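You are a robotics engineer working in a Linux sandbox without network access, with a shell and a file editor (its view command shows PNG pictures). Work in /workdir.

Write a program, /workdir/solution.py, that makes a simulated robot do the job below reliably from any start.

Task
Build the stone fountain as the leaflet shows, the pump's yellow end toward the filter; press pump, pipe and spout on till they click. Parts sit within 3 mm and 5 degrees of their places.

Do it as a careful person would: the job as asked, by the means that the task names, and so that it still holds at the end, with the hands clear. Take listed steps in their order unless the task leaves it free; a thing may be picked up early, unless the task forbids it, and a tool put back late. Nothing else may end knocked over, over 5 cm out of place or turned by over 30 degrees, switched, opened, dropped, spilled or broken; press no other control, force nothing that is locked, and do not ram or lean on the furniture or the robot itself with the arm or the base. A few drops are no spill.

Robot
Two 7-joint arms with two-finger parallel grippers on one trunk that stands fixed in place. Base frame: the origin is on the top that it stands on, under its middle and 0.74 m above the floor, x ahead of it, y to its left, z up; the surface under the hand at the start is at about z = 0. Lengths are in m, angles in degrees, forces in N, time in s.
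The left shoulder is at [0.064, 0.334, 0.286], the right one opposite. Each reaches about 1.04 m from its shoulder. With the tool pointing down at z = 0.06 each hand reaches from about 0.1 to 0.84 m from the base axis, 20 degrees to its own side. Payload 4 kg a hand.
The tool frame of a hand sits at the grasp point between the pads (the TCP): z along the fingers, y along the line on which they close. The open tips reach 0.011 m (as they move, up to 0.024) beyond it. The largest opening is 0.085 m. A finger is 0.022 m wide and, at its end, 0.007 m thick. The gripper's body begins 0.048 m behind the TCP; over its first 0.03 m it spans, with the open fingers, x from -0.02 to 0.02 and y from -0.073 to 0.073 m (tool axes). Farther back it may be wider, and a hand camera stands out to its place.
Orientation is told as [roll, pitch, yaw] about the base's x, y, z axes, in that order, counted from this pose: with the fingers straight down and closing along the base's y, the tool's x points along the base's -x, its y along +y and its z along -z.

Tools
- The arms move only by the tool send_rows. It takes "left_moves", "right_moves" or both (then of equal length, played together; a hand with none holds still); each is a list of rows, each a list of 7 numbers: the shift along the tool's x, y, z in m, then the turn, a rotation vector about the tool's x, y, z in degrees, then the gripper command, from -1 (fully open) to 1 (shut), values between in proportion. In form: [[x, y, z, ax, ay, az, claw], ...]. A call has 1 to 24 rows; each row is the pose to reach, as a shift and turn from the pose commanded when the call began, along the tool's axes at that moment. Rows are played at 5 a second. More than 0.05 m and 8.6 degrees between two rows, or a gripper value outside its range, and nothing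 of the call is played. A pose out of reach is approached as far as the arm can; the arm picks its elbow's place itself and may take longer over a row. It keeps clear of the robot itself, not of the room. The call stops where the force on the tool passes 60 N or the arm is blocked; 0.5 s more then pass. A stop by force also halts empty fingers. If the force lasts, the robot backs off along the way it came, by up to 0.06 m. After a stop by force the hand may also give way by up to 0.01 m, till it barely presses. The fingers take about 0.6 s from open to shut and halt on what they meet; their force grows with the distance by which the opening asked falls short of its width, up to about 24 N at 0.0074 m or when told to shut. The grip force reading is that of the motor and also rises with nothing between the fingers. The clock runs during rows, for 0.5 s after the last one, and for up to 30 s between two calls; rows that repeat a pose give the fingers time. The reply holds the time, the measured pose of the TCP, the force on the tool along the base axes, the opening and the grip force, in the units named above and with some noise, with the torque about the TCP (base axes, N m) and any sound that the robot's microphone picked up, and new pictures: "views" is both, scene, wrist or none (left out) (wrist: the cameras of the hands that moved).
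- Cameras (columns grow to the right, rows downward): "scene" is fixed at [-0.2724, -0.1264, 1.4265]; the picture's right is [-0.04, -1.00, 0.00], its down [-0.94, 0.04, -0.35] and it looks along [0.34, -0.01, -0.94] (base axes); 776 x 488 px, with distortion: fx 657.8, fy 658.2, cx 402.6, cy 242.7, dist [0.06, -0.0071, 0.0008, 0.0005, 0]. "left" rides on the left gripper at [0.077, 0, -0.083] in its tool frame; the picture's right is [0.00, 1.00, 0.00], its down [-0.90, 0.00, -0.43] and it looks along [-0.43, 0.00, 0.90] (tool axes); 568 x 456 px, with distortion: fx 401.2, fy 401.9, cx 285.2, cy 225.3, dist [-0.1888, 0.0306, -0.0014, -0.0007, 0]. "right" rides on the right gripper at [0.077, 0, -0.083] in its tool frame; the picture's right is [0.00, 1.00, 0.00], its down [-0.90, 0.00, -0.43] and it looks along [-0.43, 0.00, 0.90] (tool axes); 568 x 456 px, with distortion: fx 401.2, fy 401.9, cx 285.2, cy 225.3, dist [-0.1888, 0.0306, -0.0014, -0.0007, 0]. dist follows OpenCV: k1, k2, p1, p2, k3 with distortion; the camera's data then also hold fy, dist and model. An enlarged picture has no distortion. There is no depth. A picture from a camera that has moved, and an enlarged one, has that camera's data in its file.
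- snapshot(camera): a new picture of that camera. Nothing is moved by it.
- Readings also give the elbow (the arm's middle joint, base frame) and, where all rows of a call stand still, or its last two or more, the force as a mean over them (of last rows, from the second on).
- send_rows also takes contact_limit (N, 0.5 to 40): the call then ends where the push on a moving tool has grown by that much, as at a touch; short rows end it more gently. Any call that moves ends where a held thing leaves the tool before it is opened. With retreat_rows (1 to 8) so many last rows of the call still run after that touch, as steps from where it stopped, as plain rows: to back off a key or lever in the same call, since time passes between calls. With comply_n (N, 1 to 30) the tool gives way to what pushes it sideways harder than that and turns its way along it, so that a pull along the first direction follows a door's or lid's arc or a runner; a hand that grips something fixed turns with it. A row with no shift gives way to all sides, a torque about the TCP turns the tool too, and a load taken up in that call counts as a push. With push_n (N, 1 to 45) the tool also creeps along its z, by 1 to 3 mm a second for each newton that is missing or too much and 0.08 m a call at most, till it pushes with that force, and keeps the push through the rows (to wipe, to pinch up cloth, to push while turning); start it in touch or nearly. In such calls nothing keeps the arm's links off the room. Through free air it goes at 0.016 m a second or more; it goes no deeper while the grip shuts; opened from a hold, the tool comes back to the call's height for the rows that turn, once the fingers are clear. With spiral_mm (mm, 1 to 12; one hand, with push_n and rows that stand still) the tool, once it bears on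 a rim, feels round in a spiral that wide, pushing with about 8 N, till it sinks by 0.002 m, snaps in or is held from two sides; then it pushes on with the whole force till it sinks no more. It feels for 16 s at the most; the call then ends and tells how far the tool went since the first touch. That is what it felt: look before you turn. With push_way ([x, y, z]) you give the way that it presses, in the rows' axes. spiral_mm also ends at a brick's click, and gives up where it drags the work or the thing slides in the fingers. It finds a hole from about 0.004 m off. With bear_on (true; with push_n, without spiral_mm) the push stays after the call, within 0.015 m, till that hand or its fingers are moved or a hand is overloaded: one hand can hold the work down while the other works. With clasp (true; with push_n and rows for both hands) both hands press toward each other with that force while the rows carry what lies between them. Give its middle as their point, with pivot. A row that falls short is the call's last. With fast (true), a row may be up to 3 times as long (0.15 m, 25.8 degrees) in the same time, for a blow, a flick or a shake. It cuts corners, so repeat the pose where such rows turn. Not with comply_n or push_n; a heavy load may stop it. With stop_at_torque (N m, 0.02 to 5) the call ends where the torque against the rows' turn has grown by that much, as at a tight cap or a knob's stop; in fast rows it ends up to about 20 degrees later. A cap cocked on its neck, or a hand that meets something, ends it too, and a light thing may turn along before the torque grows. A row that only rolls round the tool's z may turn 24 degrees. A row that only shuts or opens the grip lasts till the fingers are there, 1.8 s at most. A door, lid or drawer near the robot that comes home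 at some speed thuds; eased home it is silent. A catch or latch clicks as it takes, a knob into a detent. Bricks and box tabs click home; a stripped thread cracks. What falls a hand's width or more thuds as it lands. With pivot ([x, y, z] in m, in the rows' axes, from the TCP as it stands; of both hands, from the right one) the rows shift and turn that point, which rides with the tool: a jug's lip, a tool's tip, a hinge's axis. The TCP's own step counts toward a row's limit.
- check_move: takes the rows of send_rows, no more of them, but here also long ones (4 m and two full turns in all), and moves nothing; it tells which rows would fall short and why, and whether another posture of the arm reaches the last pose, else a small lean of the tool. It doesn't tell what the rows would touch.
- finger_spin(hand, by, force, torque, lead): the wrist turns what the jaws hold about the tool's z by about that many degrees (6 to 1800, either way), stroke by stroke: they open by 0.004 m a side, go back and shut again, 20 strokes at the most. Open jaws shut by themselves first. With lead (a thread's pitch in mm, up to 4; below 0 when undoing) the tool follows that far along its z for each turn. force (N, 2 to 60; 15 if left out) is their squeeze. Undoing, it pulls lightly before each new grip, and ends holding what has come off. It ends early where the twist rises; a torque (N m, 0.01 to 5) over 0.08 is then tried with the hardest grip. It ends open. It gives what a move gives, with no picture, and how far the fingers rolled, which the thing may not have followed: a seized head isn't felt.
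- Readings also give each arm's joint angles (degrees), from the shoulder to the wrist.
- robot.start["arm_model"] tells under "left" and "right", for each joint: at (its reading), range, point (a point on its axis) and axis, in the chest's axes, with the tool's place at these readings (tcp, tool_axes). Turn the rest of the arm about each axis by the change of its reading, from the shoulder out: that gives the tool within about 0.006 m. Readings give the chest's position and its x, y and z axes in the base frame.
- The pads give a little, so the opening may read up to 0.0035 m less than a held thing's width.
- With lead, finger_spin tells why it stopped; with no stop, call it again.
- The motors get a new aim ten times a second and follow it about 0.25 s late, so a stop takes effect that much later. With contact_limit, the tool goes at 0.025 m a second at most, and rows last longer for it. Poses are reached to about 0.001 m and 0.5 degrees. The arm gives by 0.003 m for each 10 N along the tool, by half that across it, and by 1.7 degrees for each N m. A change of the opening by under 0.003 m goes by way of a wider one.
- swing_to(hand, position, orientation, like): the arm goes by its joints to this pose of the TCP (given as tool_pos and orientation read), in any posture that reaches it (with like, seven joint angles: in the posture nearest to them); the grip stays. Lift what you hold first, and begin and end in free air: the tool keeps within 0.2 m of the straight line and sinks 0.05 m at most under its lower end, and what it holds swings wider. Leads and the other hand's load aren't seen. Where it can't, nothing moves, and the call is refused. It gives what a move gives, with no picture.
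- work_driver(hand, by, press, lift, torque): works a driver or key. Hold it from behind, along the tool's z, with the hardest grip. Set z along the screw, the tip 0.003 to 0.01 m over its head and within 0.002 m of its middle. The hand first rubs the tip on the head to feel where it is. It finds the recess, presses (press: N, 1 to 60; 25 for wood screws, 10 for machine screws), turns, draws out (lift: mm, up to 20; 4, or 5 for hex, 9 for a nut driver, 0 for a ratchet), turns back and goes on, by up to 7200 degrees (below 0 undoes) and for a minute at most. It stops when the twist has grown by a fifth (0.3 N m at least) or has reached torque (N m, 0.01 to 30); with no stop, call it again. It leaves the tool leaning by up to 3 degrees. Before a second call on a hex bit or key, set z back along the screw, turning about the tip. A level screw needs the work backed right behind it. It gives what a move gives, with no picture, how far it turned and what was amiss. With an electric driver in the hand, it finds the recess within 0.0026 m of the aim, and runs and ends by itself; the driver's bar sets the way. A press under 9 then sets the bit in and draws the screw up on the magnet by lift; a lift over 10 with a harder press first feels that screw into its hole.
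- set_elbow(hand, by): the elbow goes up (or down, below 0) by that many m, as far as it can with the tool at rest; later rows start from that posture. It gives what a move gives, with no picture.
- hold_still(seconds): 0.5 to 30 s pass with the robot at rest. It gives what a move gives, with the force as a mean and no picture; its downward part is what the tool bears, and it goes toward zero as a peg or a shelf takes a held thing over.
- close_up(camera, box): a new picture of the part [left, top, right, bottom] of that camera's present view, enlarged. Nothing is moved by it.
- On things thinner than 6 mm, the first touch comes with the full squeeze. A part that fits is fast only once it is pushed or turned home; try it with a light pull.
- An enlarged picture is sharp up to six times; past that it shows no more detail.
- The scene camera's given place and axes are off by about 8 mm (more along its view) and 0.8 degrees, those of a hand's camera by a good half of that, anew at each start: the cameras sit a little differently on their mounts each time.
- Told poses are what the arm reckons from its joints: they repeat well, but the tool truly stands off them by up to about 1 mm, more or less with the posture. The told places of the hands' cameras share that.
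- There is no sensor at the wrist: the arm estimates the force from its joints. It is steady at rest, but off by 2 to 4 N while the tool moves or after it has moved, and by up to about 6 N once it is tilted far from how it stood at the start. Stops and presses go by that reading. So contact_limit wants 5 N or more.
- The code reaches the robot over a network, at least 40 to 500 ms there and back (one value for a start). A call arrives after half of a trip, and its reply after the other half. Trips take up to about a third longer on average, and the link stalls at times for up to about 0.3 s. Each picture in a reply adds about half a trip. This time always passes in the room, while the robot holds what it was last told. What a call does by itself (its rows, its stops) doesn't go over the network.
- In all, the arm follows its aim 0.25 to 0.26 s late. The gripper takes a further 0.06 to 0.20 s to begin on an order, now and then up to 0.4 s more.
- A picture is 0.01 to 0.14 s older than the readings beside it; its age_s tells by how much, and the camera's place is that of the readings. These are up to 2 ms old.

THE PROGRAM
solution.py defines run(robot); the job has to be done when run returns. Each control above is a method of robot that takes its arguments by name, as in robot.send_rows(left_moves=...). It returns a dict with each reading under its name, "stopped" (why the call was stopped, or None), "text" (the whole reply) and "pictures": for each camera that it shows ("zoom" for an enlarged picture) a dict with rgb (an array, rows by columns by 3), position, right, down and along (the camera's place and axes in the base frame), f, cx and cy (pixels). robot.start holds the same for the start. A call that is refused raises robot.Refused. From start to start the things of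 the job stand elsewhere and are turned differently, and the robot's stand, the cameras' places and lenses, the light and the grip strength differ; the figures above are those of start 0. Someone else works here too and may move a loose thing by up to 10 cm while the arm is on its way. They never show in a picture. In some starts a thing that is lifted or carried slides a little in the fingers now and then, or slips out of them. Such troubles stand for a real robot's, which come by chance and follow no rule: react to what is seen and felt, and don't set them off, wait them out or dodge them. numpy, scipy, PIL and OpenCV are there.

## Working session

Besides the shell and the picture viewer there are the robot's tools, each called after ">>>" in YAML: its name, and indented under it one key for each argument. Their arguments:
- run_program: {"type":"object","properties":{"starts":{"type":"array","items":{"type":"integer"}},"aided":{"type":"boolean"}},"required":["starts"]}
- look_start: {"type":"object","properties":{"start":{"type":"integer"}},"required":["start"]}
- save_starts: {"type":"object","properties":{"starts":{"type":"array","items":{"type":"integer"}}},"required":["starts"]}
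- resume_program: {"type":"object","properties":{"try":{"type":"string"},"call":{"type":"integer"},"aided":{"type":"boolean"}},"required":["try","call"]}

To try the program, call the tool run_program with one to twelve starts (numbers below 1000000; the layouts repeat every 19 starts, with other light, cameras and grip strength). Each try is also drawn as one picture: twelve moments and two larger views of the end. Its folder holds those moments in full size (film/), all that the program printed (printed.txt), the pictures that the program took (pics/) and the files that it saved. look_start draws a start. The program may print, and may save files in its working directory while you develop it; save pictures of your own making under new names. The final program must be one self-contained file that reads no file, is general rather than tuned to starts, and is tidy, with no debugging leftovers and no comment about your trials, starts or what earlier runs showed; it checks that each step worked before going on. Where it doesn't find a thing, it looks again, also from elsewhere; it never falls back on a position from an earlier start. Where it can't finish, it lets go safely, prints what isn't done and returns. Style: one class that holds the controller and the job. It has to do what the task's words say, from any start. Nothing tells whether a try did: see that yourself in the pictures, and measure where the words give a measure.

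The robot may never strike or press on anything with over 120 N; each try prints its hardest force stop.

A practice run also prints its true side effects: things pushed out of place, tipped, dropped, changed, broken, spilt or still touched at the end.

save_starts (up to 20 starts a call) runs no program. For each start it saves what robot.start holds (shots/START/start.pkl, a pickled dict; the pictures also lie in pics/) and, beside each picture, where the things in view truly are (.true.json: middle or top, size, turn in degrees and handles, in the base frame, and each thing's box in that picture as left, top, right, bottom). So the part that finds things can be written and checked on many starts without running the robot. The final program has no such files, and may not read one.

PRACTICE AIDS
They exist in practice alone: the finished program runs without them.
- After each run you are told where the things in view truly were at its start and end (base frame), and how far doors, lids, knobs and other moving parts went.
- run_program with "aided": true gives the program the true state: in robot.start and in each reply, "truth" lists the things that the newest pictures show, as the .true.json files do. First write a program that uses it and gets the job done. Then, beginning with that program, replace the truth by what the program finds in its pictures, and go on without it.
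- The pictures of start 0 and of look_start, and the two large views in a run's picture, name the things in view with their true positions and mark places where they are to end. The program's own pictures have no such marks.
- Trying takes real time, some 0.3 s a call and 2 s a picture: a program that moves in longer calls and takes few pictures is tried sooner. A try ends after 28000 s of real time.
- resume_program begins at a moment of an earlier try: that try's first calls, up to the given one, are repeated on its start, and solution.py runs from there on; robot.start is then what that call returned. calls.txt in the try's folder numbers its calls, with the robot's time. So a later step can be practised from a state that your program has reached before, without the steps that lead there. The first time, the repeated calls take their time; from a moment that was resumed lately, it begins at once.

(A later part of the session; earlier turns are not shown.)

```bash
cd /workdir && wc -l dev/p/*.py && cat dev/p/8_job.py
```

```text
    99 dev/p/1_geometry.py
   171 dev/p/2_things.py
   170 dev/p/3_arms.py
   173 dev/p/4_pictures.py
   207 dev/p/5_find.py
   228 dev/p/6_motion.py
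   292 dev/p/7_look.py
   476 dev/p/8_job.py
  1816 total
    # Planning

    def seats(self, name):
        """All poses that count as a part's place in the fountain."""
        item = PARTS[name]
        return level(self.places[item.onto]) @ item.seat @ like_turns(item)

    def rise(self, name, frame):
        """How far above a pose of a part the hand is clear of what guides the part there."""
        item = PARTS[name]
        offset = apply(inv(self.seats(name)[0]) @ frame, item.middle) - item.middle
        return max(item.entry + 0.035 - offset[2] if norm(offset[:2]) < 0.012 else 0, 0.03)

    def rests(self, name, attitude, near=None):
        """Poses of a part in an attitude, just above free spots of the table, rather those near a point if one is given."""
        item = PARTS[name]
        spots = self.random.uniform((0.16, -0.5, 0.02), (0.5, 0.4, 0.02), (400, 3))
        radius = norm(item.hull - item.middle, axis=1).max() + 0.02
        room = self.table_space(name, spots, radius)
        if near is not None:
            room = np.minimum(room, 5 * room) - 0.1 * norm(spots - near, axis=1)
        frames = np.array([pose(spot, turn(Z, self.random.uniform(0, 360)) @ attitude) @ pose(-item.middle)
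                           for spot in spots[np.argsort(-room)[:20].repeat(3)]])
        frames[:, 2, 3] += 0.002 - apply(frames, item.hull)[..., 2].min(1)
        return frames

    def transfers(self, name, frame, targets, leans):
        """Ways to take a part at a pose and bring it to one of the targets, the cheapest first."""
        found = [leg for each in handholds(PARTS[name], frame) for leg in self.transfers_by(name, *each, targets, leans)]
        return sorted(found, key=lambda leg: leg.cost)

    def transfers_by(self, name, place, frame, targets, leans):
        """Yields the best transfers, for each arm, in which a part is held at one place."""
        tools, width = grips(PARTS[name], place, frame), place.gape
        hands = inv(frame) @ tools
        if PARTS[name].round:
            hands[:, :3] = turn(Z, np.degrees(np.arctan2(hands[:, 0, 1], hands[:, 1, 1]))) @ hands[:, :3]
        costs = awkwardness(targets[:, None] @ hands, leans) + awkwardness(tools, ANY_LEAN) + place.cost
        likely = np.isfinite(costs).any(0)
        if not likely.any():
            return
        tools, hands = tools[likely], hands[likely]
        way_costs, ways = self.ways_out(name, frame, tools, width)
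        costs = costs[:, likely] + way_costs + self.random.uniform(0, 0.2 + self.setbacks / 2, len(tools))
        likely = cheapest(costs.min(0), 100)
        tools, hands, ways, costs = tools[likely], hands[likely], ways[likely], costs[:, likely]
        for arm in self.arms if len(tools) else ():
            pick_costs, tops = self.stances(arm, tools, max(self.rise(name, frame), HOVER) * ways, width, name)
            total = costs + pick_costs
            end, pick = np.unravel_index(cheapest((total + self.random.uniform(0, 1, total.shape)).ravel(), 200), total.shape)
            if len(end):
                end_costs, end_tops = self.stances(arm, targets[end] @ hands[pick], self.rise(name, targets[0]) * Z, width, name)
                total = total[end, pick] + end_costs + np.abs(end_tops - tops[pick]).max(1) / 100
                for best in cheapest(total, 30):
                    k = pick[best]
                    yield SimpleNamespace(cost=total[best], arm=arm, hold=place, frame=tools[k] @ inv(hands[k]), tool=tools[k],
                                          way=ways[k], joints=tops[k], target=targets[end[best]], direct=False)

    def itinerary(self, name, frame, stops):
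        """The first leg of the best way to bring a part to its seat with so many stops on the table, or None."""
        item, plans = PARTS[name], []
        if not stops:
            return next(iter(self.transfers(name, frame, self.seats(name), item.leans)), None)
        attitudes = [each for each in item.attitudes[name == 'pipe':] if tilt(each) < tilt(frame) + 45]
        if tilt(frame) > (90 if name in STONES else 150):
            attitudes = item.tipped[:2] + attitudes
        for attitude in attitudes:
            legs = self.transfers(name, frame, self.rests(name, attitude), ANY_LEAN)
            for leg in sorted({leg.target.tobytes(): leg for leg in legs[::-1]}.values(), key=lambda leg: leg.cost)[:4]:
                onward = self.itinerary(name, settled(item, leg.target), stops - 1)
                if onward:
                    leg.cost += onward.cost
                    plans.append(leg)
                    if onward.cost < 12 * stops:
                        break
            if any(plan.cost < 14 * (stops + 1) for plan in plans):
                break
        return min(plans, key=lambda plan: plan.cost, default=None)

    def plan(self, name):
        """Which hand takes a part and how, and whether it brings it to its seat or first to a better place for a new grip."""
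        plans, frame = [], self.grounded(name)
        for stops in range(4):
            plan = self.itinerary(name, frame, stops)
            if plan:
                plan.direct = not stops
                plans.append(plan)
            if len(plans) > 1 or (plans and plans[0].cost < 18 * (stops + 1)):
                break
        return min(plans, key=lambda plan: plan.cost, default=None)

    def removal(self, name):
        """The best way to bring a part, as it lies, to a free spot of the table, if need be with the finger tips; or None."""
        plans = []
        for place, lying in handholds(PARTS[name], self.grounded(name)):
            rests = self.rests(name, lying[:3, :3])
            plans += [leg for each in (place, nip(place)) for leg in self.transfers_by(name, each, lying, rests, ANY_LEAN)]
        return min(plans, key=lambda plan: plan.cost, default=None)

    def grounded(self, name):
        """A part's pose, raised by as much as it was seen sunk into what it lies on."""
        lifts = np.linspace(0, 0.004, 9)
        points = apply(self.places[name], PARTS[name].hull) + lifts[:, None, None] * Z
        sunk = norm(np.minimum(np.minimum(self.free_space(name, points), points[..., 2]), 0), axis=1)
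        return up(lifts[(sunk + 0.7 * lifts).argmin()]) @ self.places[name]

    def slides(self, name):
        """Shifts and twists along which a part can slide, those first after which most grips have room."""
        item, frame = PARTS[name], self.places[name]
        middle, points = pose(apply(frame, item.middle)), apply(up(0.002) @ frame, [*item.hull[::len(item.hull) // 60], *item.inside])
        changes = self.random.uniform(-1, 1, (300, 6)) * [0.06, 0.06, 0, 0, 0, 1] * self.random.uniform(0.3, 1, (300, 1))
        paths = np.array([[middle @ nudge(share * change) @ inv(middle) for share in (0, 0.25, 0.5, 0.75, 1)] for change in changes])
        overlap = np.maximum(-self.table_space(name, apply(paths, points)), 0).max(2)
        gaps = [self.free_space(name, apply(paths[:, -2:], [middle[:3, 3]]), 0.09)]
        for place, lying in handholds(item, frame):
            tools, balls = grips(item, nip(place), lying), hand_balls(nip(place).gape)
            tools = paths[:, -2:, None] @ tools[cheapest(awkwardness(tools, ANY_LEAN), 34)[::3]]
            gaps.append(self.free_space(name, apply(tools, balls[:, :3]), balls[:, 3]).min(3))
        room = np.exp(np.minimum(np.concatenate(gaps, 2), 0.005) / 0.005).mean((1, 2))
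        return paths[np.argsort(600 * (overlap.max(1) - overlap[:, 0]) + 0.3 * np.abs(changes[:, 5]) - np.log(room))[:10], -1]

    # Taking a part

    def slide_free(self, name):
        """Sets the finger tips on a part that leaves no room for a grip, and draws it to where there is more."""
        frame, width = self.places[name], 0.01
        points, middle = apply(frame, PARTS[name].hull), apply(frame, PARTS[name].middle)
        offsets = np.vstack([np.zeros(3), 0.6 * (points[(points @ rings((1, 0), sides=8).T).argmax(0)] - middle)])
        tops = [pose((*(middle + offset)[:2], points[:, 2].max() + 0.008)) for offset in offsets]
        hands = np.array([pose(axes=turn(Z, yaw) @ TOOL_DOWN @ turn(Y, lean)) @ up(-tip_reach(width))
                          for yaw, lean in product(range(0, 360, 15), (0, 15, -15, 35, -30))])
        tools = np.vstack([top @ hands for top in tops])
        tolls, ways = self.ways_out(name, frame, tools, width)
        tolls += np.abs(lean_of(tools)) / 5 + 8 * offsets.any(1).repeat(len(hands))
        likely = cheapest(tolls, 150)
        tools, tolls, ways = tools[likely], tolls[likely], ways[likely]
        for slide in self.slides(name) if len(tools) else ():
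            options = [(arm, *self.stances(arm, tools, HOVER * ways, width, name)) for arm in self.arms]
            costs = [each + self.stances(arm, slide @ tools, HOVER * Z, width, name)[0] + tolls for arm, each, _ in options]
            side, choice = np.unravel_index(np.argmin(costs), np.shape(costs))
            if np.isfinite(costs[side][choice]):
                arm, _, tops = options[side]
                self.park(self.other(arm))
                self.travel(arm, tops[choice])
                self.lose(name, slide @ self.places[name])
                arm.width = width
                self.move(arm, tools[choice], rest=1, contact_limit=10)
                press = {'push_n': 1500 * PARTS[name].squeeze, 'push_way': (-arm.aim[2, :3]).tolist()}
                self.move(arm, arm.aim, rest=8, **press)
                self.move(arm, slide @ arm.aim, step=0.004, **press)
                return self.recover()
        self.lose(name, self.places[name])
        self.patience[name] -= 4
        raise RuntimeError(f'no hand gets at the {name}')

    def approach(self, name, plan):
        """Brings a hand down round a part, looking at each stage; raises if the part is not where the plan has it."""
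        arm, tool, width = plan.arm, plan.tool, plan.hold.gape
        self.places[name] = plan.frame
        self.park(self.other(arm))
        self.travel(arm, plan.joints)
        for height in (0.03, 0, None):
            view = self.look(arm)
            self.survey(view, name, half_hidden_turns(name) if height else yaws([0]))
            if name not in self.places:
                self.lose(name, plan.frame)
                raise RuntimeError(f'the {name} has gone from its place')
            if name in STONES and name not in self.patterns:
                self.patterns[name] = mottling(PARTS[name], view, self.places[name])
            planned, tool = tool, self.places[name] @ inv(plan.frame) @ plan.tool
            if height is None:
                break
            if apart(planned, tool)[0] > 0.015 or not self.can_reach(arm, tool, width, name, margin=-0.002):
                raise RuntimeError(f'the {name} is not where the hand went')
            arm.width = width
            self.move(arm, shifted(tool, height * plan.way), rest=1, contact_limit=10)
        if apart(self.tool(arm), tool)[0] > 0.004:
            raise RuntimeError(f'the fingers are not round the {name}')

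    def pick(self, name, plan):
        """Takes a part and lifts it clear; one that slides toward the finger tips is put back for a new grip."""
        arm = plan.arm
        self.approach(name, plan)
        frame = self.places.pop(name)
        grip = inv(self.tool(arm)) @ frame
        self.set_fingers(arm, plan.hold.width - PARTS[name].squeeze)
        arm.load, arm.grip, arm.hold = name, grip, plan.hold
        self.clicked.discard(name)
        self.check_load(arm)
        rise = self.rise(name, frame)
        if not self.lift(arm, rise * Z if rise > 0.04 or plan.way[2] > 0.99 else 0.05 * plan.way):
            self.clicked.add(name)
            raise RuntimeError(f'the {name} is held fast')
        self.measure_load(arm)
        if norm(apply(arm.grip, arm.hold.point) - apply(grip, arm.hold.point)) > max(arm.hold.sink, 0.006):
            self.put_down(arm, frame)
            raise RuntimeError(f'the {name} slid in the fingers')

    def lift(self, arm, shift):
        """Draws the load up with a light pull, or lets it go if it does not follow; returns whether it came."""
        if self.carry(arm, shifted(arm.aim, shift), contact_limit=13):
            self.let_go(arm)
        return bool(arm.load)

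    def measure_load(self, arm, needed=True):
        """Sees how the part sits in the fingers now."""
        item, tool = PARTS[arm.load], self.tool(arm)
        guess = tool @ arm.grip
        view = self.look(arm, apply(guess, block(item.hull.min(0) - 0.006, item.hull.max(0) + 0.006)))
        about = tool @ up(tip_reach(arm.hold.width) - arm.hold.sink)
        frame, support = fit(item.shape, guess, [view], about, (1, 1, 1, 0.5, 1, 1.5))
        slight, wide = (4, 1, 4, 1, 6, 3), (7, 2, 7, 3, 15, 5)
        for sunk, spread in (0, slight), (0, wide), (0.012, wide), (0.024, wide):
            if not sunk or support < 0.7:
                moved, moved_support = fit(item.shape, up(-sunk) @ guess, [view], about, spread)
                if moved_support > support + 0.04 + 5 * sunk:
                    frame, support = moved, moved_support
        if support > 0.35:
            arm.grip = inv(tool) @ frame
        elif needed:
            raise RuntimeError(f'the {arm.load} sits askew in the fingers')

    def carry(self, arm, target, **options):
        stopped = self.move(arm, target, step=0.015, rest=1, **options)
        self.check_load(arm)
        return stopped

    # Putting a part in

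    def go_over(self, arm, name, grip, width, targets, leans):
        """Travels to above one of these poses for a part, if possible one that it can rest in; returns which one."""
        tools = targets @ inv(grip)
        costs, tops = self.stances(arm, tools, self.rise(name, targets[0]) * Z, width + PLAY, name)
        costs += awkwardness(tools, leans) + 50 * norm(targets[:, None, 2, :3] - np.array(PARTS[name].attitudes)[:, 2], axis=2).min(1)
        if np.isinf(costs.min()):
            raise RuntimeError(f'the {name} cannot be put there as it is held')
        self.travel(arm, tops[costs.argmin()])
        return costs.argmin()

    def sight(self, arm, name, tool):
        """Measures the thing that a part goes onto, from two sides of the tool pose that will put it there."""
        item = PARTS[name]
        base, known = THINGS[item.onto], self.places[item.onto]
        size = {'basin': 0.03, 'pump': 0.025, 'pipe': 0.009}[item.onto]
        mouth = apply(known @ item.seat, rings((size, item.entry), sides=24))
        views = self.look_from_sides(arm, up(item.entry + 0.025) @ tool, mouth, base.shape)
        about, turning = pose(mouth.mean(0)), 0.01 if base.alike > 2 else 2.5
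        frame, support = fit(base.shape, known, views, about, (3, 3, 2, 0.2, 0.2, turning))
        if support < 0.4:
            self.basin_in_doubt = True
            raise RuntimeError(f'the {item.onto} is not where it was')
        self.shift_fountain(level(frame @ inv(known) @ about) @ inv(about))

    def lower(self, arm, tool):
        """Goes down gently to a tool pose, or till the load bears; returns how far above it the hand is."""
        for _ in range(4):
            height = self.tool(arm)[2, 3]
            if not self.carry(arm, up(-0.002) @ tool, contact_limit=8) or self.tool(arm)[2, 3] > height - 0.001:
                break
            if self.tool(arm)[2, 3] < tool[2, 3] + 0.002:
                break
        return self.tool(arm)[2, 3] - tool[2, 3]

    def slip_on(self, arm, item, seat):
        """Lines the held part up over its seat, lowers it, and presses it on if it is to click; returns whether it is home."""
        self.carry(arm, up(item.entry + 0.018) @ seat @ inv(arm.grip))
        self.measure_load(arm)
        home, trim = seat @ inv(arm.grip), np.zeros(3)
        for height in (0.011, 0.007, 0.003):
            wanted = up(item.entry + height) @ home
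            if self.carry(arm, pose(trim) @ wanted, contact_limit=8):
                return False
            trim += 0.8 * (wanted - self.tool(arm))[:3, 3]
        if item.clicks:
            arm.width = arm.hold.width - 0.008
        height = self.lower(arm, pose(trim * [1, 1, 0]) @ home)
        if height > item.entry - 0.003:
            self.move(arm, arm.aim, rest=2, push_n=8, spiral_mm=3, push_way=(-arm.aim[2, :3]).tolist())
            height = self.lower(arm, up(home[2, 3] - arm.aim[2, 3]) @ arm.aim)
        if height > 0.004:
            self.measure_load(arm, needed=False)
            height = (self.tool(arm) @ arm.grip - seat)[2, 3]
        for force in (12, 20):
            if item.clicks and arm.load not in self.clicked and height < 0.005:
                self.carry(arm, up(-0.008) @ arm.aim, contact_limit=force)
        return arm.load in self.clicked if item.clicks else height < min(0.005 + 0.01 * self.setbacks, item.entry / 2)

    def insert(self, arm, name):
        item = PARTS[name]
        choice = self.go_over(arm, name, arm.grip, arm.hold.width, self.seats(name), item.leans)
        for _ in range(3):
            self.measure_load(arm)
            if name != 'cover':
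                self.sight(arm, name, self.seats(name)[choice] @ inv(arm.grip))
            if self.slip_on(arm, item, self.seats(name)[choice]):
                return self.let_go(arm)
            self.carry(arm, self.tool(arm))
            if not self.lift(arm, self.rise(name, self.tool(arm) @ arm.grip) * Z):
                raise RuntimeError(f'the {name} has jammed')
        if name == 'pipe' and name in self.fallen:
            # Its ends look alike, but only one of them fits the pump.
            arm.grip = upended(item, arm.grip)
        raise RuntimeError(f'the {name} does not go home')

    def set_down(self, arm, targets):
        choice = self.go_over(arm, arm.load, arm.grip, arm.hold.width, targets, ANY_LEAN)
        self.measure_load(arm, needed=False)
        self.carry(arm, up(0.012) @ targets[choice] @ inv(arm.grip), contact_limit=8)
        self.put_down(arm, up(-0.0015) @ targets[choice])

    def put_down(self, arm, frame):
        self.carry(arm, frame @ inv(arm.grip), contact_limit=8)
        self.let_go(arm)

    def let_go(self, arm):
        """Opens the fingers, draws the hand back, and sees whether the part has stayed as it was put."""
        name, item, frame, arm.load = arm.load, PARTS[arm.load], self.tool(arm) @ arm.grip, None
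        self.set_fingers(arm, arm.hold.width + PLAY)
        if name in STONES and 30 < tilt(frame) < 150:
            self.move(arm, arm.aim @ up(-0.05), step=0.005)
        self.move(arm, up(0.04) @ arm.aim, step=0.01)
        arm.width = OPEN
        self.move(arm, up(0.03) @ arm.aim, rest=2)
        resting = settled(item, frame)
        if apart(resting, frame)[1] < 15 and self.free_space(name, apply(resting, item.inside)).min() > -0.0005:
            frame = resting
        view = self.look(arm, apply(frame, block(item.hull.min(0) - 0.01, item.hull.max(0) + 0.01)))
        self.places[name], support = fit(item.shape, frame, [view], pose(apply(frame, item.middle)), (2, 2, 1, 1, 1, 4))
        if support < 0.35:
            self.lose(name, frame)

    def is_home(self, name):
        """Whether a part, as last seen, sits in its place, and has clicked if it should."""
        item, frame, seats = PARTS[name], self.places[name], self.seats(name)
        offset = (frame - seats[0])[:3, 3]
        if item.clicks:
            return name in self.clicked and norm(offset) < 0.008 and apart(seats, frame)[1].min() < 12
        return norm(offset[:2]) < 0.003 and abs(offset[2]) < 0.004 and tilt(frame) < 4 and apart(seats, level(frame))[1].min() < 3.3

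    def inspect(self, names):
        """Sees whether these built parts still sit as they should; the first that does not is struck off, with those after it."""
        views = self.look_down(self.places['basin'][:3, 3], 0.07, self.places[names[-1]][2, 3])
        for name in names if views else ():
            item, seat = PARTS[name], self.seats(name)[0]
            near, far = (fit(item.shape, seat, views, seat, (2, 2, 1, 0.1, 0.1, angle)) for angle in (0.7, 15))
            frame, support = far if far[1] > near[1] + 0.05 else near
            if support < 0.3 or apart(frame, seat)[1] > 4:
                self.strike_off(name, views)
                raise RuntimeError(f'the {name} is not where it was put')

    def strike_off(self, name, views):
        """Counts a part and those after it as not built, unless the whole basin has been moved."""
        seat = self.seats(name)[0]
        self.find_basin()
        if apart(self.seats(name)[0], seat)[0] > 0.006:
            return
        del self.built[self.built.index(name):]
        if name in STONES:
            self.places[name], _ = measure(PARTS[name], views, seat @ yaws(range(0, 360, 20)), (2, 2, 1, 0.1, 0.1, 8))
        else:
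            self.lose(name, seat)

    # The job

    def recover(self):
        """Gets the hands empty and clear of things after a setback."""
        for arm in self.arms:
            if not arm.load and arm.width < OPEN:
                self.set_fingers(arm, arm.width + PLAY)
            over_basin = apart(self.places['basin'], on_table(self.tool(arm)))[0] < 0.12
            height = (0.22 if over_basin else 0.05 if arm.load else 0.15) - self.tool(arm)[2, 3]
            for share in (1, 0.6, 0.3):
                if height > 0.005 and (share < 0.5 or self.can_reach(arm, up(share * height) @ arm.aim, arm.width, 'pipe', -0.003)):
                    self.carry(arm, up(share * height) @ arm.aim)
                    break
            if arm.load:
                item, as_held = PARTS[arm.load], (self.tool(arm) @ arm.grip)[:3, :3]
                attitudes = item.attitudes[1:] + item.tipped if arm.load == 'pipe' else item.attitudes + [as_held]
                self.set_down(arm, np.vstack([self.rests(arm.load, each, arm.aim[:3, 3]) for each in attitudes]))
            if arm.width < OPEN:
                self.set_fingers(arm, OPEN)

    def advance(self, name):
        """Takes a part one step toward its place."""
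        plan = self.plan(name)
        if not plan:
            return self.lay_aside(name)
        arm = plan.arm
        beneath = ['filter'] if name == 'cover' else [each for each in STONES if each in self.built]
        if beneath and plan.direct and name in ('cover', 'spout', *self.fallen):
            self.inspect(beneath)
        if name == 'cover' and plan.direct:
            # The cover hides the pipe from the hand that carries it, so that hand looks first.
            grip = inv(plan.tool) @ plan.frame
            self.park(self.other(arm))
            choice = self.go_over(arm, name, grip, plan.hold.width, self.seats(name), PARTS[name].leans)
            self.sight(arm, name, self.seats(name)[choice] @ inv(grip))
        self.pick(name, plan)
        if plan.direct:
            self.insert(arm, name)
        else:
            self.set_down(arm, plan.target[None])

    def is_in_basin(self, name):
        return name in self.places and norm((apply(self.places[name], PARTS[name].middle) - self.places['basin'][:3, 3])[:2]) < 0.1

    def lay_aside(self, name):
        """Puts a part on a free spot of the table, or else makes room for a grip: by sliding it, or by taking a stone off."""
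        plan = self.removal(name)
        if plan:
            self.pick(name, plan)
            self.slides_made = 0
            self.set_down(plan.arm, plan.target[None])
        elif self.slides_made >= 2 and self.is_in_basin(name) and self.built[-1] in STONES:
            self.lay_aside(self.built.pop())
        else:
            self.slides_made += 1
            self.slide_free(name)

    def work_on(self, name):
        """Does the next thing that is needed for a part to be in its place."""
        if self.setbacks:
            self.recover()
        if self.basin_in_doubt:
            self.find_basin()
        for each in self.missing() if self.setbacks > 3 else [name]:
            self.locate(each)
        in_the_way = [each for each in self.missing()[1:] if self.is_in_basin(each)]
        if self.is_home(name):
            self.places[name], self.setbacks = self.seats(name)[0], 0
            self.built.append(name)
            for arm in self.arms:
                arm.failed = []
        elif in_the_way:
            self.lay_aside(max(in_the_way, key=lambda each: apply(self.places[each], PARTS[each].middle)[2]))
        else:
            self.advance(name)

    def assemble(self):
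        """Works on the first part that is missing, through setbacks, till all are in or one has had too many tries."""
        while self.missing() and min(self.patience.values()) > 0:
            name = self.missing()[0]
            self.patience[name] -= 1
            try:
                self.work_on(name)
            except (RuntimeError, self.robot.Refused) as setback:
                self.setbacks += 1
                print(f'setback: {setback}')
                if self.setbacks % 3 == 0 and name in self.places:
                    # It may not lie as it seemed to.
                    self.lose(name, self.places[name])
                for arm in self.arms:
                    if not arm.parked:
                        arm.failed.append(arm.goal)

    def attempt(self, step, *arguments):
        """Takes a step, up to three times; returns whether it worked."""
        for _ in range(3):
            try:
                step(*arguments)
                return True
            except (RuntimeError, self.robot.Refused) as setback:
                print(f'setback: {setback}')
        return False

    def build(self):
        if self.attempt(self.get_ready):
            self.assemble()
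            self.attempt(self.recover)
        for arm in self.arms:
            self.attempt(self.park, arm)
        print(f'not put in: {", ".join(self.missing())}' if self.missing() else 'the fountain is built')


def run(robot):
    FountainBuilder(robot).build()
```

```bash
cd /workdir && cat dev/p/7_look.py
```

```text
    # Looking

    def outlook(self, arm, tool):
        """A view without a new picture: where a hand's camera looks at a tool pose, and what is in its way."""
        lens = arm.lens
        view = SimpleNamespace(pose=tool @ arm.mount, f=lens['f'], rgb=lens['rgb'], centre=np.array([lens['cx'], lens['cy']]))
        view.hiding = [(THINGS[name].shape, frame) for name, frame in self.places.items() if name not in ROOM]
        view.hiding.append((finger_shape(self.opening(arm)), tool))
        if arm.load:
            view.hiding.append((THINGS[arm.load].shape, tool @ arm.grip))
        centres, radii = zip(*(self.balls(each, self.joints(each), OPEN) for each in self.arms))
        centres, radii = np.hstack(centres)[0], np.hstack(radii)
        far = norm(centres - view.pose[:3, 3], axis=1) > 0.2
        view.balls = centres[far], radii[far]
        return view

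    def look(self, arm, around=None):
        """An undistorted view from a hand's camera, enlarged on points if they are given."""
        view = self.outlook(arm, self.tool(arm))
        size = np.array(view.rgb.shape[1::-1])
        middle = half = size / 2
        if around is not None:
            flat = np.clip((project(view, around) - view.centre) / view.f, -1, 1)
            pixels = np.clip(flat * (1 + 0.9 * arm.lens['dist'][0] * (flat ** 2).sum(1, keepdims=True)) * view.f + view.centre, 0, size)
            half = half * np.clip((np.ptp(pixels, axis=0) / size).max(), 0.3, 1)
            middle = np.clip((pixels.min(0) + pixels.max(0)) / 2, half, size - half)
        box = [round(value) for value in (*(middle - half), *(middle + half))]
        picture = self.robot.close_up(camera=arm.name, box=box)['pictures']['zoom']
        view.f, view.centre = picture['f'], np.array([picture['cx'], picture['cy']]) - 0.5
        view.rgb = cv2.GaussianBlur(picture['rgb'].astype(np.float32), (0, 0), 0.7)
        self.balance(view, arm.name)
        return view

    def balance(self, view, camera):
        """Gives the view its colours relative to the table's, which is the commonest colour where the table is in sight."""
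        logs = np.log(view.rgb + 8)
        tint = np.dstack([logs[..., 0] - logs[..., 1], logs[..., 2] - logs[..., 1], logs[..., 1]])
        pixels = np.array(list(product(range(4, tint.shape[1], 12), range(4, tint.shape[0], 12))))
        points = ground(view, pixels, 0)
        points = points[(np.abs(points[:, :2] - [0.28, -0.05]) < [0.3, 0.5]).all(1)]
        samples = at_points(view, tint, points[visible(view, points)])
        if camera not in self.table_tint:
            crowd = (norm(samples[:, None, :2] - samples[:, :2], axis=2) < 0.03).sum(1)
            self.table_tint[camera] = samples[crowd.argmax()]
        samples = samples[norm(samples[:, :2] - self.table_tint[camera][:2], axis=1) < 0.07]
        if len(samples) > 150:
            self.table_tint[camera] = np.median(samples, 0)
        view.tint = tint - self.table_tint[camera]

    def calibrate(self, arm, views):
        """Finds from the open fingers' pads how the hand's camera sits on its mount, and corrects its views."""
        pads = pad_shape()
        local = [SimpleNamespace(**{**vars(view), 'pose': arm.mount, 'hiding': [], 'balls': (np.zeros((0, 3)), 0)}) for view in views]
        seen, _ = best_of(fit(pads, up(shift), local, pose(), [4] * 3 + [0.35] * 3) for shift in (-0.014, -0.007, 0, 0.007, 0.014))
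        seen, support = fit(pads, pose(seen[:3, 3]), local, pose(), [1] * 3 + [0.5] * 3)
        if support > 0.65:
            change = inv(arm.mount) @ inv(seen) @ arm.mount
            arm.mount = arm.mount @ change
            for view in views:
                view.pose = view.pose @ change
        return support > 0.65

    def is_vacant(self, name, frame):
        """Whether a thing could be at this pose: over the table, and where nothing else is."""
        return (self.table_space(name, apply(frame, THINGS[name].inside)) < 0).mean() < 0.25

    def is_borne(self, name, frame):
        """Whether a part at this pose has something to rest on all round its middle."""
        item = PARTS[name]
        points = apply(frame, np.vstack([item.hull, item.inside]))
        resting = points[np.minimum(self.free_space(name, points), points[:, 2]) < 0.008] - apply(frame, item.middle)
        return (resting @ rings((1, 0)).T).max(0, initial=-1).min() > -0.005

    def spot(self, name, view):
        """The pose and score of a thing whose place is not known, from the patch of its colour that fits it best."""
        item, guesses = THINGS[name], []
        for patch in patches(view, item.colours):
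            frames, misses = match_patch(item, view, patch, turn(Z, np.arange(0, min(180, 360 / item.alike), 7.5)), 0)
            guess = frames[misses.argmin()]
            if misses.min() < 0.3 and (name in self.built or self.is_vacant(name, guess)) and in_sight(view, item, guess):
                guesses += list(guess @ half_hidden_turns(name))
        return measure(item, [view], guesses, RESTING)

    def discover(self, names, views):
        """Gives each of these things the place that the views bear out best and that no other thing has taken."""
        found, names = [(name, *self.spot(name, view)) for name in names for view in views if name != 'pipe'], set(names)
        for name, frame, score in sorted(found, key=lambda each: -each[2]):
            if name in names and score > 0.6 and self.is_vacant(name, frame):
                self.places[name] = level(on_table(frame))
                names.remove(name)
        if 'stand' in self.places and 'pipe' not in self.places:
            standing = up(0.012) @ self.places['stand']
            if any(measure(THINGS['pipe'], [view], [standing], RESTING)[1] > 0.58 for view in views):
                self.places['pipe'] = standing

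    def survey(self, view, wanted=None, turns=np.eye(4)[None]):
        """Brings the places of the loose things up to date with a view; a thing that has gone from its place is forgotten."""
        seen = []
        for name in LOOSE:
            item, known = THINGS[name], self.places.get(name)
            if known is not None and (name == wanted or (name not in self.built and in_sight(view, item, known))):
                frame, score = measure(item, [view], known @ turns if name == wanted else [known], RESTING)
                if score > (0.3 if name in self.fallen else 0.55):
                    self.places[name] = slid(item, known, frame)
                    seen.append(name)
                elif name == wanted or at_points(view, coloured(view, TABLE), apply(known, item.inside)).mean() > 0.6:
                    self.last_seen[name] = self.places.pop(name)
        # After a setback, things may have been pushed from places that the view does not show.
        sure = [name for name in self.places if name in seen + self.built or not self.setbacks]
        self.discover([name for name in LOOSE if name not in (*sure, *self.fallen)], [view])

    def follow_leaflet(self, views):
        """Brings the place of the leaflet up to date, if it has been pushed."""
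        known, shape = self.places['leaflet'], THINGS['leaflet'].shape
        frame, support = fit(shape, known, views, known, (10, 15, 0.1, 0.01, 0.01, 4))
        if support > max(0.55, fit(shape, known, views, known, (1, 1, 0.1, 0.01, 0.01, 0.3))[1] + 0.15):
            self.places['leaflet'] = frame
            for view in views:
                view.hiding = [(each, frame if each is shape else place) for each, place in view.hiding]

    def overviews(self):
        """Yields views from one lookout after another, each of which has been surveyed."""
        for arm, lookout in product(sorted(self.arms, key=lambda arm: arm.parked), LOOKOUTS[[1, 2, 0, 3]]):
            self.park(self.other(arm))
            self.travel(arm, lookout)
            view = self.look(arm)
            self.follow_leaflet([view])
            self.survey(view)
            yield view

    def look_from_sides(self, arm, tool, points, own=None, count=2):
        """Enlarged views of points, from places round a tool pose that lie far apart and show them best."""
        shifts = np.array([shift for shift in rings((0.02, 0), (0.04, 0), (0.06, 0), sides=8)
                           if self.can_reach(arm, pose(shift) @ tool, arm.width, margin=0.008)])
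        if not len(shifts):
            raise RuntimeError('there is no room to look from')
        worth = np.array([visible(self.outlook(arm, pose(shift) @ tool), points, own).mean() for shift in shifts])
        picks = np.array(list(product(range(len(shifts)), repeat=count)))
        spacing = norm(shifts[picks] - shifts[np.roll(picks, 1, 1)], axis=2).min(1)
        views = []
        for shift in shifts[picks[(worth[picks].sum(1) + 9 * np.minimum(spacing, 0.09) - 2 * spacing).argmax()]]:
            self.carry(arm, pose(shift) @ tool)
            views.append(self.look(arm, np.vstack([points + offset for offset in rings((0.012, 0), sides=4)])))
        return views

    def hints(self, name, view):
        """An image that is 1 where a view shows a part's colours, but less where a known thing accounts for them."""
        image = coloured(view, *PARTS[name].colours).astype(float)
        for other, frame in self.places.items():
            item, covered = THINGS[other], np.zeros(image.shape, np.uint8)
            corners = apply(frame, item.hull + 0.003 * unit(item.hull - item.middle))
            if other not in ROOM and in_picture(view, apply(frame, item.inside)).any():
                cv2.fillConvexPoly(covered, cv2.convexHull(project(view, corners).clip(-30000, 30000).astype(np.int32)), 1)
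                image[(covered > 0) & (coloured(view, *item.colours) if item.colours else True)] *= 0.3
        return image

    def strays(self, name, view):
        """Places on the table where a view shows a part's colours and no known thing accounts for them."""
        item, found = PARTS[name], []
        mask = self.hints(name, view)[::2, ::2] == 1
        points = ground(view, 2 * np.argwhere(mask)[:, ::-1], 0.005)
        view = SimpleNamespace(**{**vars(view), 'hiding': view.hiding + [(THINGS['mast'].shape, pose())]})
        mask[mask] = visible(view, points) & (self.table_space(name, points) > 0)
        labels, count = ndimage.label(ndimage.binary_opening(mask, np.ones((2, 2))))
        for number in range(1, count + 1):
            patch = labels == number
            place = ground(view, 2 * np.argwhere(patch)[:, ::-1], 0.01).mean(0)
            area = patch.sum() * (2 * norm(place - view.pose[:3, 3]) / view.f) ** 2
            border = ndimage.binary_dilation(patch, iterations=4) & ~patch
            if area > 0.25 * np.sort(np.ptp(item.hull, axis=0))[1:].prod() and coloured(view, TABLE)[::2, ::2][border].mean() > 0.2:
                found.append(place)
        return sorted(found, key=lambda place: norm(place - apply(self.last_seen.get(name, pose()), item.middle)))

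    def look_down(self, spot, radius, height):
        """Views from three sides of what lies round a spot, up to a height; none if no hand gets above it."""
        shifts = [np.zeros(3), *rings((0.08, 0), sides=4)]
        tools = [pose((*spot[:2], z), turn(Z, yaw) @ TOOL_DOWN @ turn(Y, 25)) @ pose(-0.08 * X)
                 for yaw, z in product(range(0, 360, 20), (height + 0.21, height + 0.27))]
        tools, toll = np.array([pose(shift) @ tool for shift in shifts for tool in tools]), 40 * norm(shifts, axis=1).repeat(len(tools))
        options = [(arm, *self.stances(arm, tools, 0, OPEN)) for arm in self.arms]
        arm, costs, tops = min(options, key=lambda option: (option[1] + toll).min() + option[0].parked)
        if np.isinf(costs.min()):
            return []
        self.park(self.other(arm))
        self.travel(arm, tops[(costs + toll).argmin()])
        return self.look_from_sides(arm, arm.aim, rings((radius, 0.03), (0.05, height), sides=16) + spot * [1, 1, 0], count=3)

    def examine(self, name, spot):
        """Looks down on a spot for a part that may lie there in any way; returns its pose and score."""
        item = PARTS[name]
        views = self.look_down(spot, 0.08 + norm(item.hull - item.middle, axis=1).max(), 0.03)
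        if not views:
            return None, 0.0
        self.follow_leaflet(views)
        places = self.random.uniform((-0.11, -0.11, 0.004), (0.11, 0.11, 0.17), (200000, 3)) + spot * [1, 1, 0]
        for view in views:
            view.hints = self.hints(name, view)
            places = places[at_points(view, ndimage.grey_closing(view.hints, 7), places) > self.random.random(len(places))]
        places = places[(self.table_space(name, places) > 0.002) & np.any([visible(view, places) for view in views], 0)]
        if not len(places):
            return None, 0.0
        space = partial(self.table_space, name)
        frame, score = find_fallen(name, views, tumbled(item, views, places, space), self.patterns.get(name), space)
        if name == 'pipe':
            ends = apply(self.last_seen.get(name, frame), item.hull)
            frame = min(frame, upended(item, frame), key=lambda each: norm(apply(each, item.hull) - ends, axis=1).sum())
        score *= self.is_vacant(name, frame) and any(in_sight(view, item, frame) for view in views)
        return frame, score if self.is_borne(name, frame) else 0.7 * score

    def suspects(self, name):
        """Yields spots where a part may be: in sight of the hand, where it was last seen, in the basin, and all over the table."""
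        for arm in self.arms:
            if not arm.parked:
                view = self.look(arm)
                self.survey(view)
                yield from self.strays(name, view)[:1]
        if name in self.fallen:
            basin, last = self.places['basin'][:3, 3], apply(self.last_seen[name], PARTS[name].middle)
            yield from [basin, last] if norm((basin - last)[:2]) < 0.13 else [last, basin]
        for view in self.overviews():
            yield from [None] + self.strays(name, view)
        yield from (self.places[each][:3, 3] for each in ('basin', 'cover', 'stand') if each in self.places)
        yield from apply(self.places['basin'], rings((0.14, 0), sides=6))

    def locate(self, name):
        """Makes sure that a part's place is known; a doubtful match counts only if there is no better one anywhere."""
        tried, fits = [], []
        for spot in () if name in self.places else self.suspects(name):
            if name not in self.places and spot is not None and all(norm((spot - each)[:2]) > 0.05 for each in tried):
                tried.append(spot)
                fits.append(self.examine(name, spot))
            if name in self.places or best_of(fits)[1] > 0.7:
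                break
        if name not in self.places:
            if best_of(fits)[1] < 0.45:
                self.patience[name] -= 8
                raise RuntimeError(f'the {name} is not to be found')
            self.places[name] = best_of(fits)[0]

    def shift_fountain(self, change):
        """Notes that the basin, with what is built into it, stands shifted and turned on the table."""
        for name in self.built:
            self.places[name] = on_table(change) @ self.places[name]

    def find_basin(self):
        """Looks for the basin anew."""
        for view in self.overviews():
            view.hiding = [each for each in view.hiding if all(each[0] is not THINGS[name].shape for name in self.built)]
            frame, score = self.spot('basin', view)
            if score > 0.4:
                known, self.basin_in_doubt = self.places['basin'], False
                axes = known[:3, :3] if 'cover' in self.built else level(frame)[:3, :3]
                return self.shift_fountain(pose(frame[:3, 3], axes) @ inv(known))
        raise RuntimeError('the basin is not to be seen')

    def get_ready(self):
        """Calibrates the hands' cameras, finds the leaflet and the table's end, and takes stock of the things."""
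        views = []
        for arm in self.arms[::-1]:
            self.park(self.other(arm))
            own = []
            for lookout in LOOKOUTS:
                self.travel(arm, lookout)
                own.append(self.look(arm))
                if len(own) >= 3 and self.calibrate(arm, own):
                    break
            else:
                raise RuntimeError(f'the {arm.name} camera does not show its fingers')
            views += own
        self.take_stock(views)
        views = self.overviews()
        while not {'basin', *PARTS} <= set(self.places) and next(views, None):
            pass
        if 'basin' not in self.places:
            raise RuntimeError('the basin is not to be seen')

    def take_stock(self, views):
        leaflet = find_leaflet(views)
        if leaflet is None:
            raise RuntimeError('the leaflet is not to be seen')
        leaflet, _ = fit(THINGS['leaflet'].shape, leaflet, views, leaflet, (6, 6, 0.1, 0.01, 0.01, 2))
        self.places.pop('unseen', None)
        table = np.vstack([ground(view, np.argwhere(ndimage.binary_erosion(coloured(view, TABLE), iterations=4))[::20, ::-1], 0)
                           for view in views])
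        self.places.update(leaflet=leaflet, wall=pose((leaflet[0, 3] + 0.11) * X), side=pose(np.percentile(table[:, 1], 0.2) * Y))
        for view in views:
            view.hiding.append((THINGS['leaflet'].shape, leaflet))
        self.discover(LOOSE, views)
        for view in views:
            view.hiding += [(THINGS[name].shape, frame) for name, frame in self.places.items() if name in LOOSE]
            self.survey(view)
```

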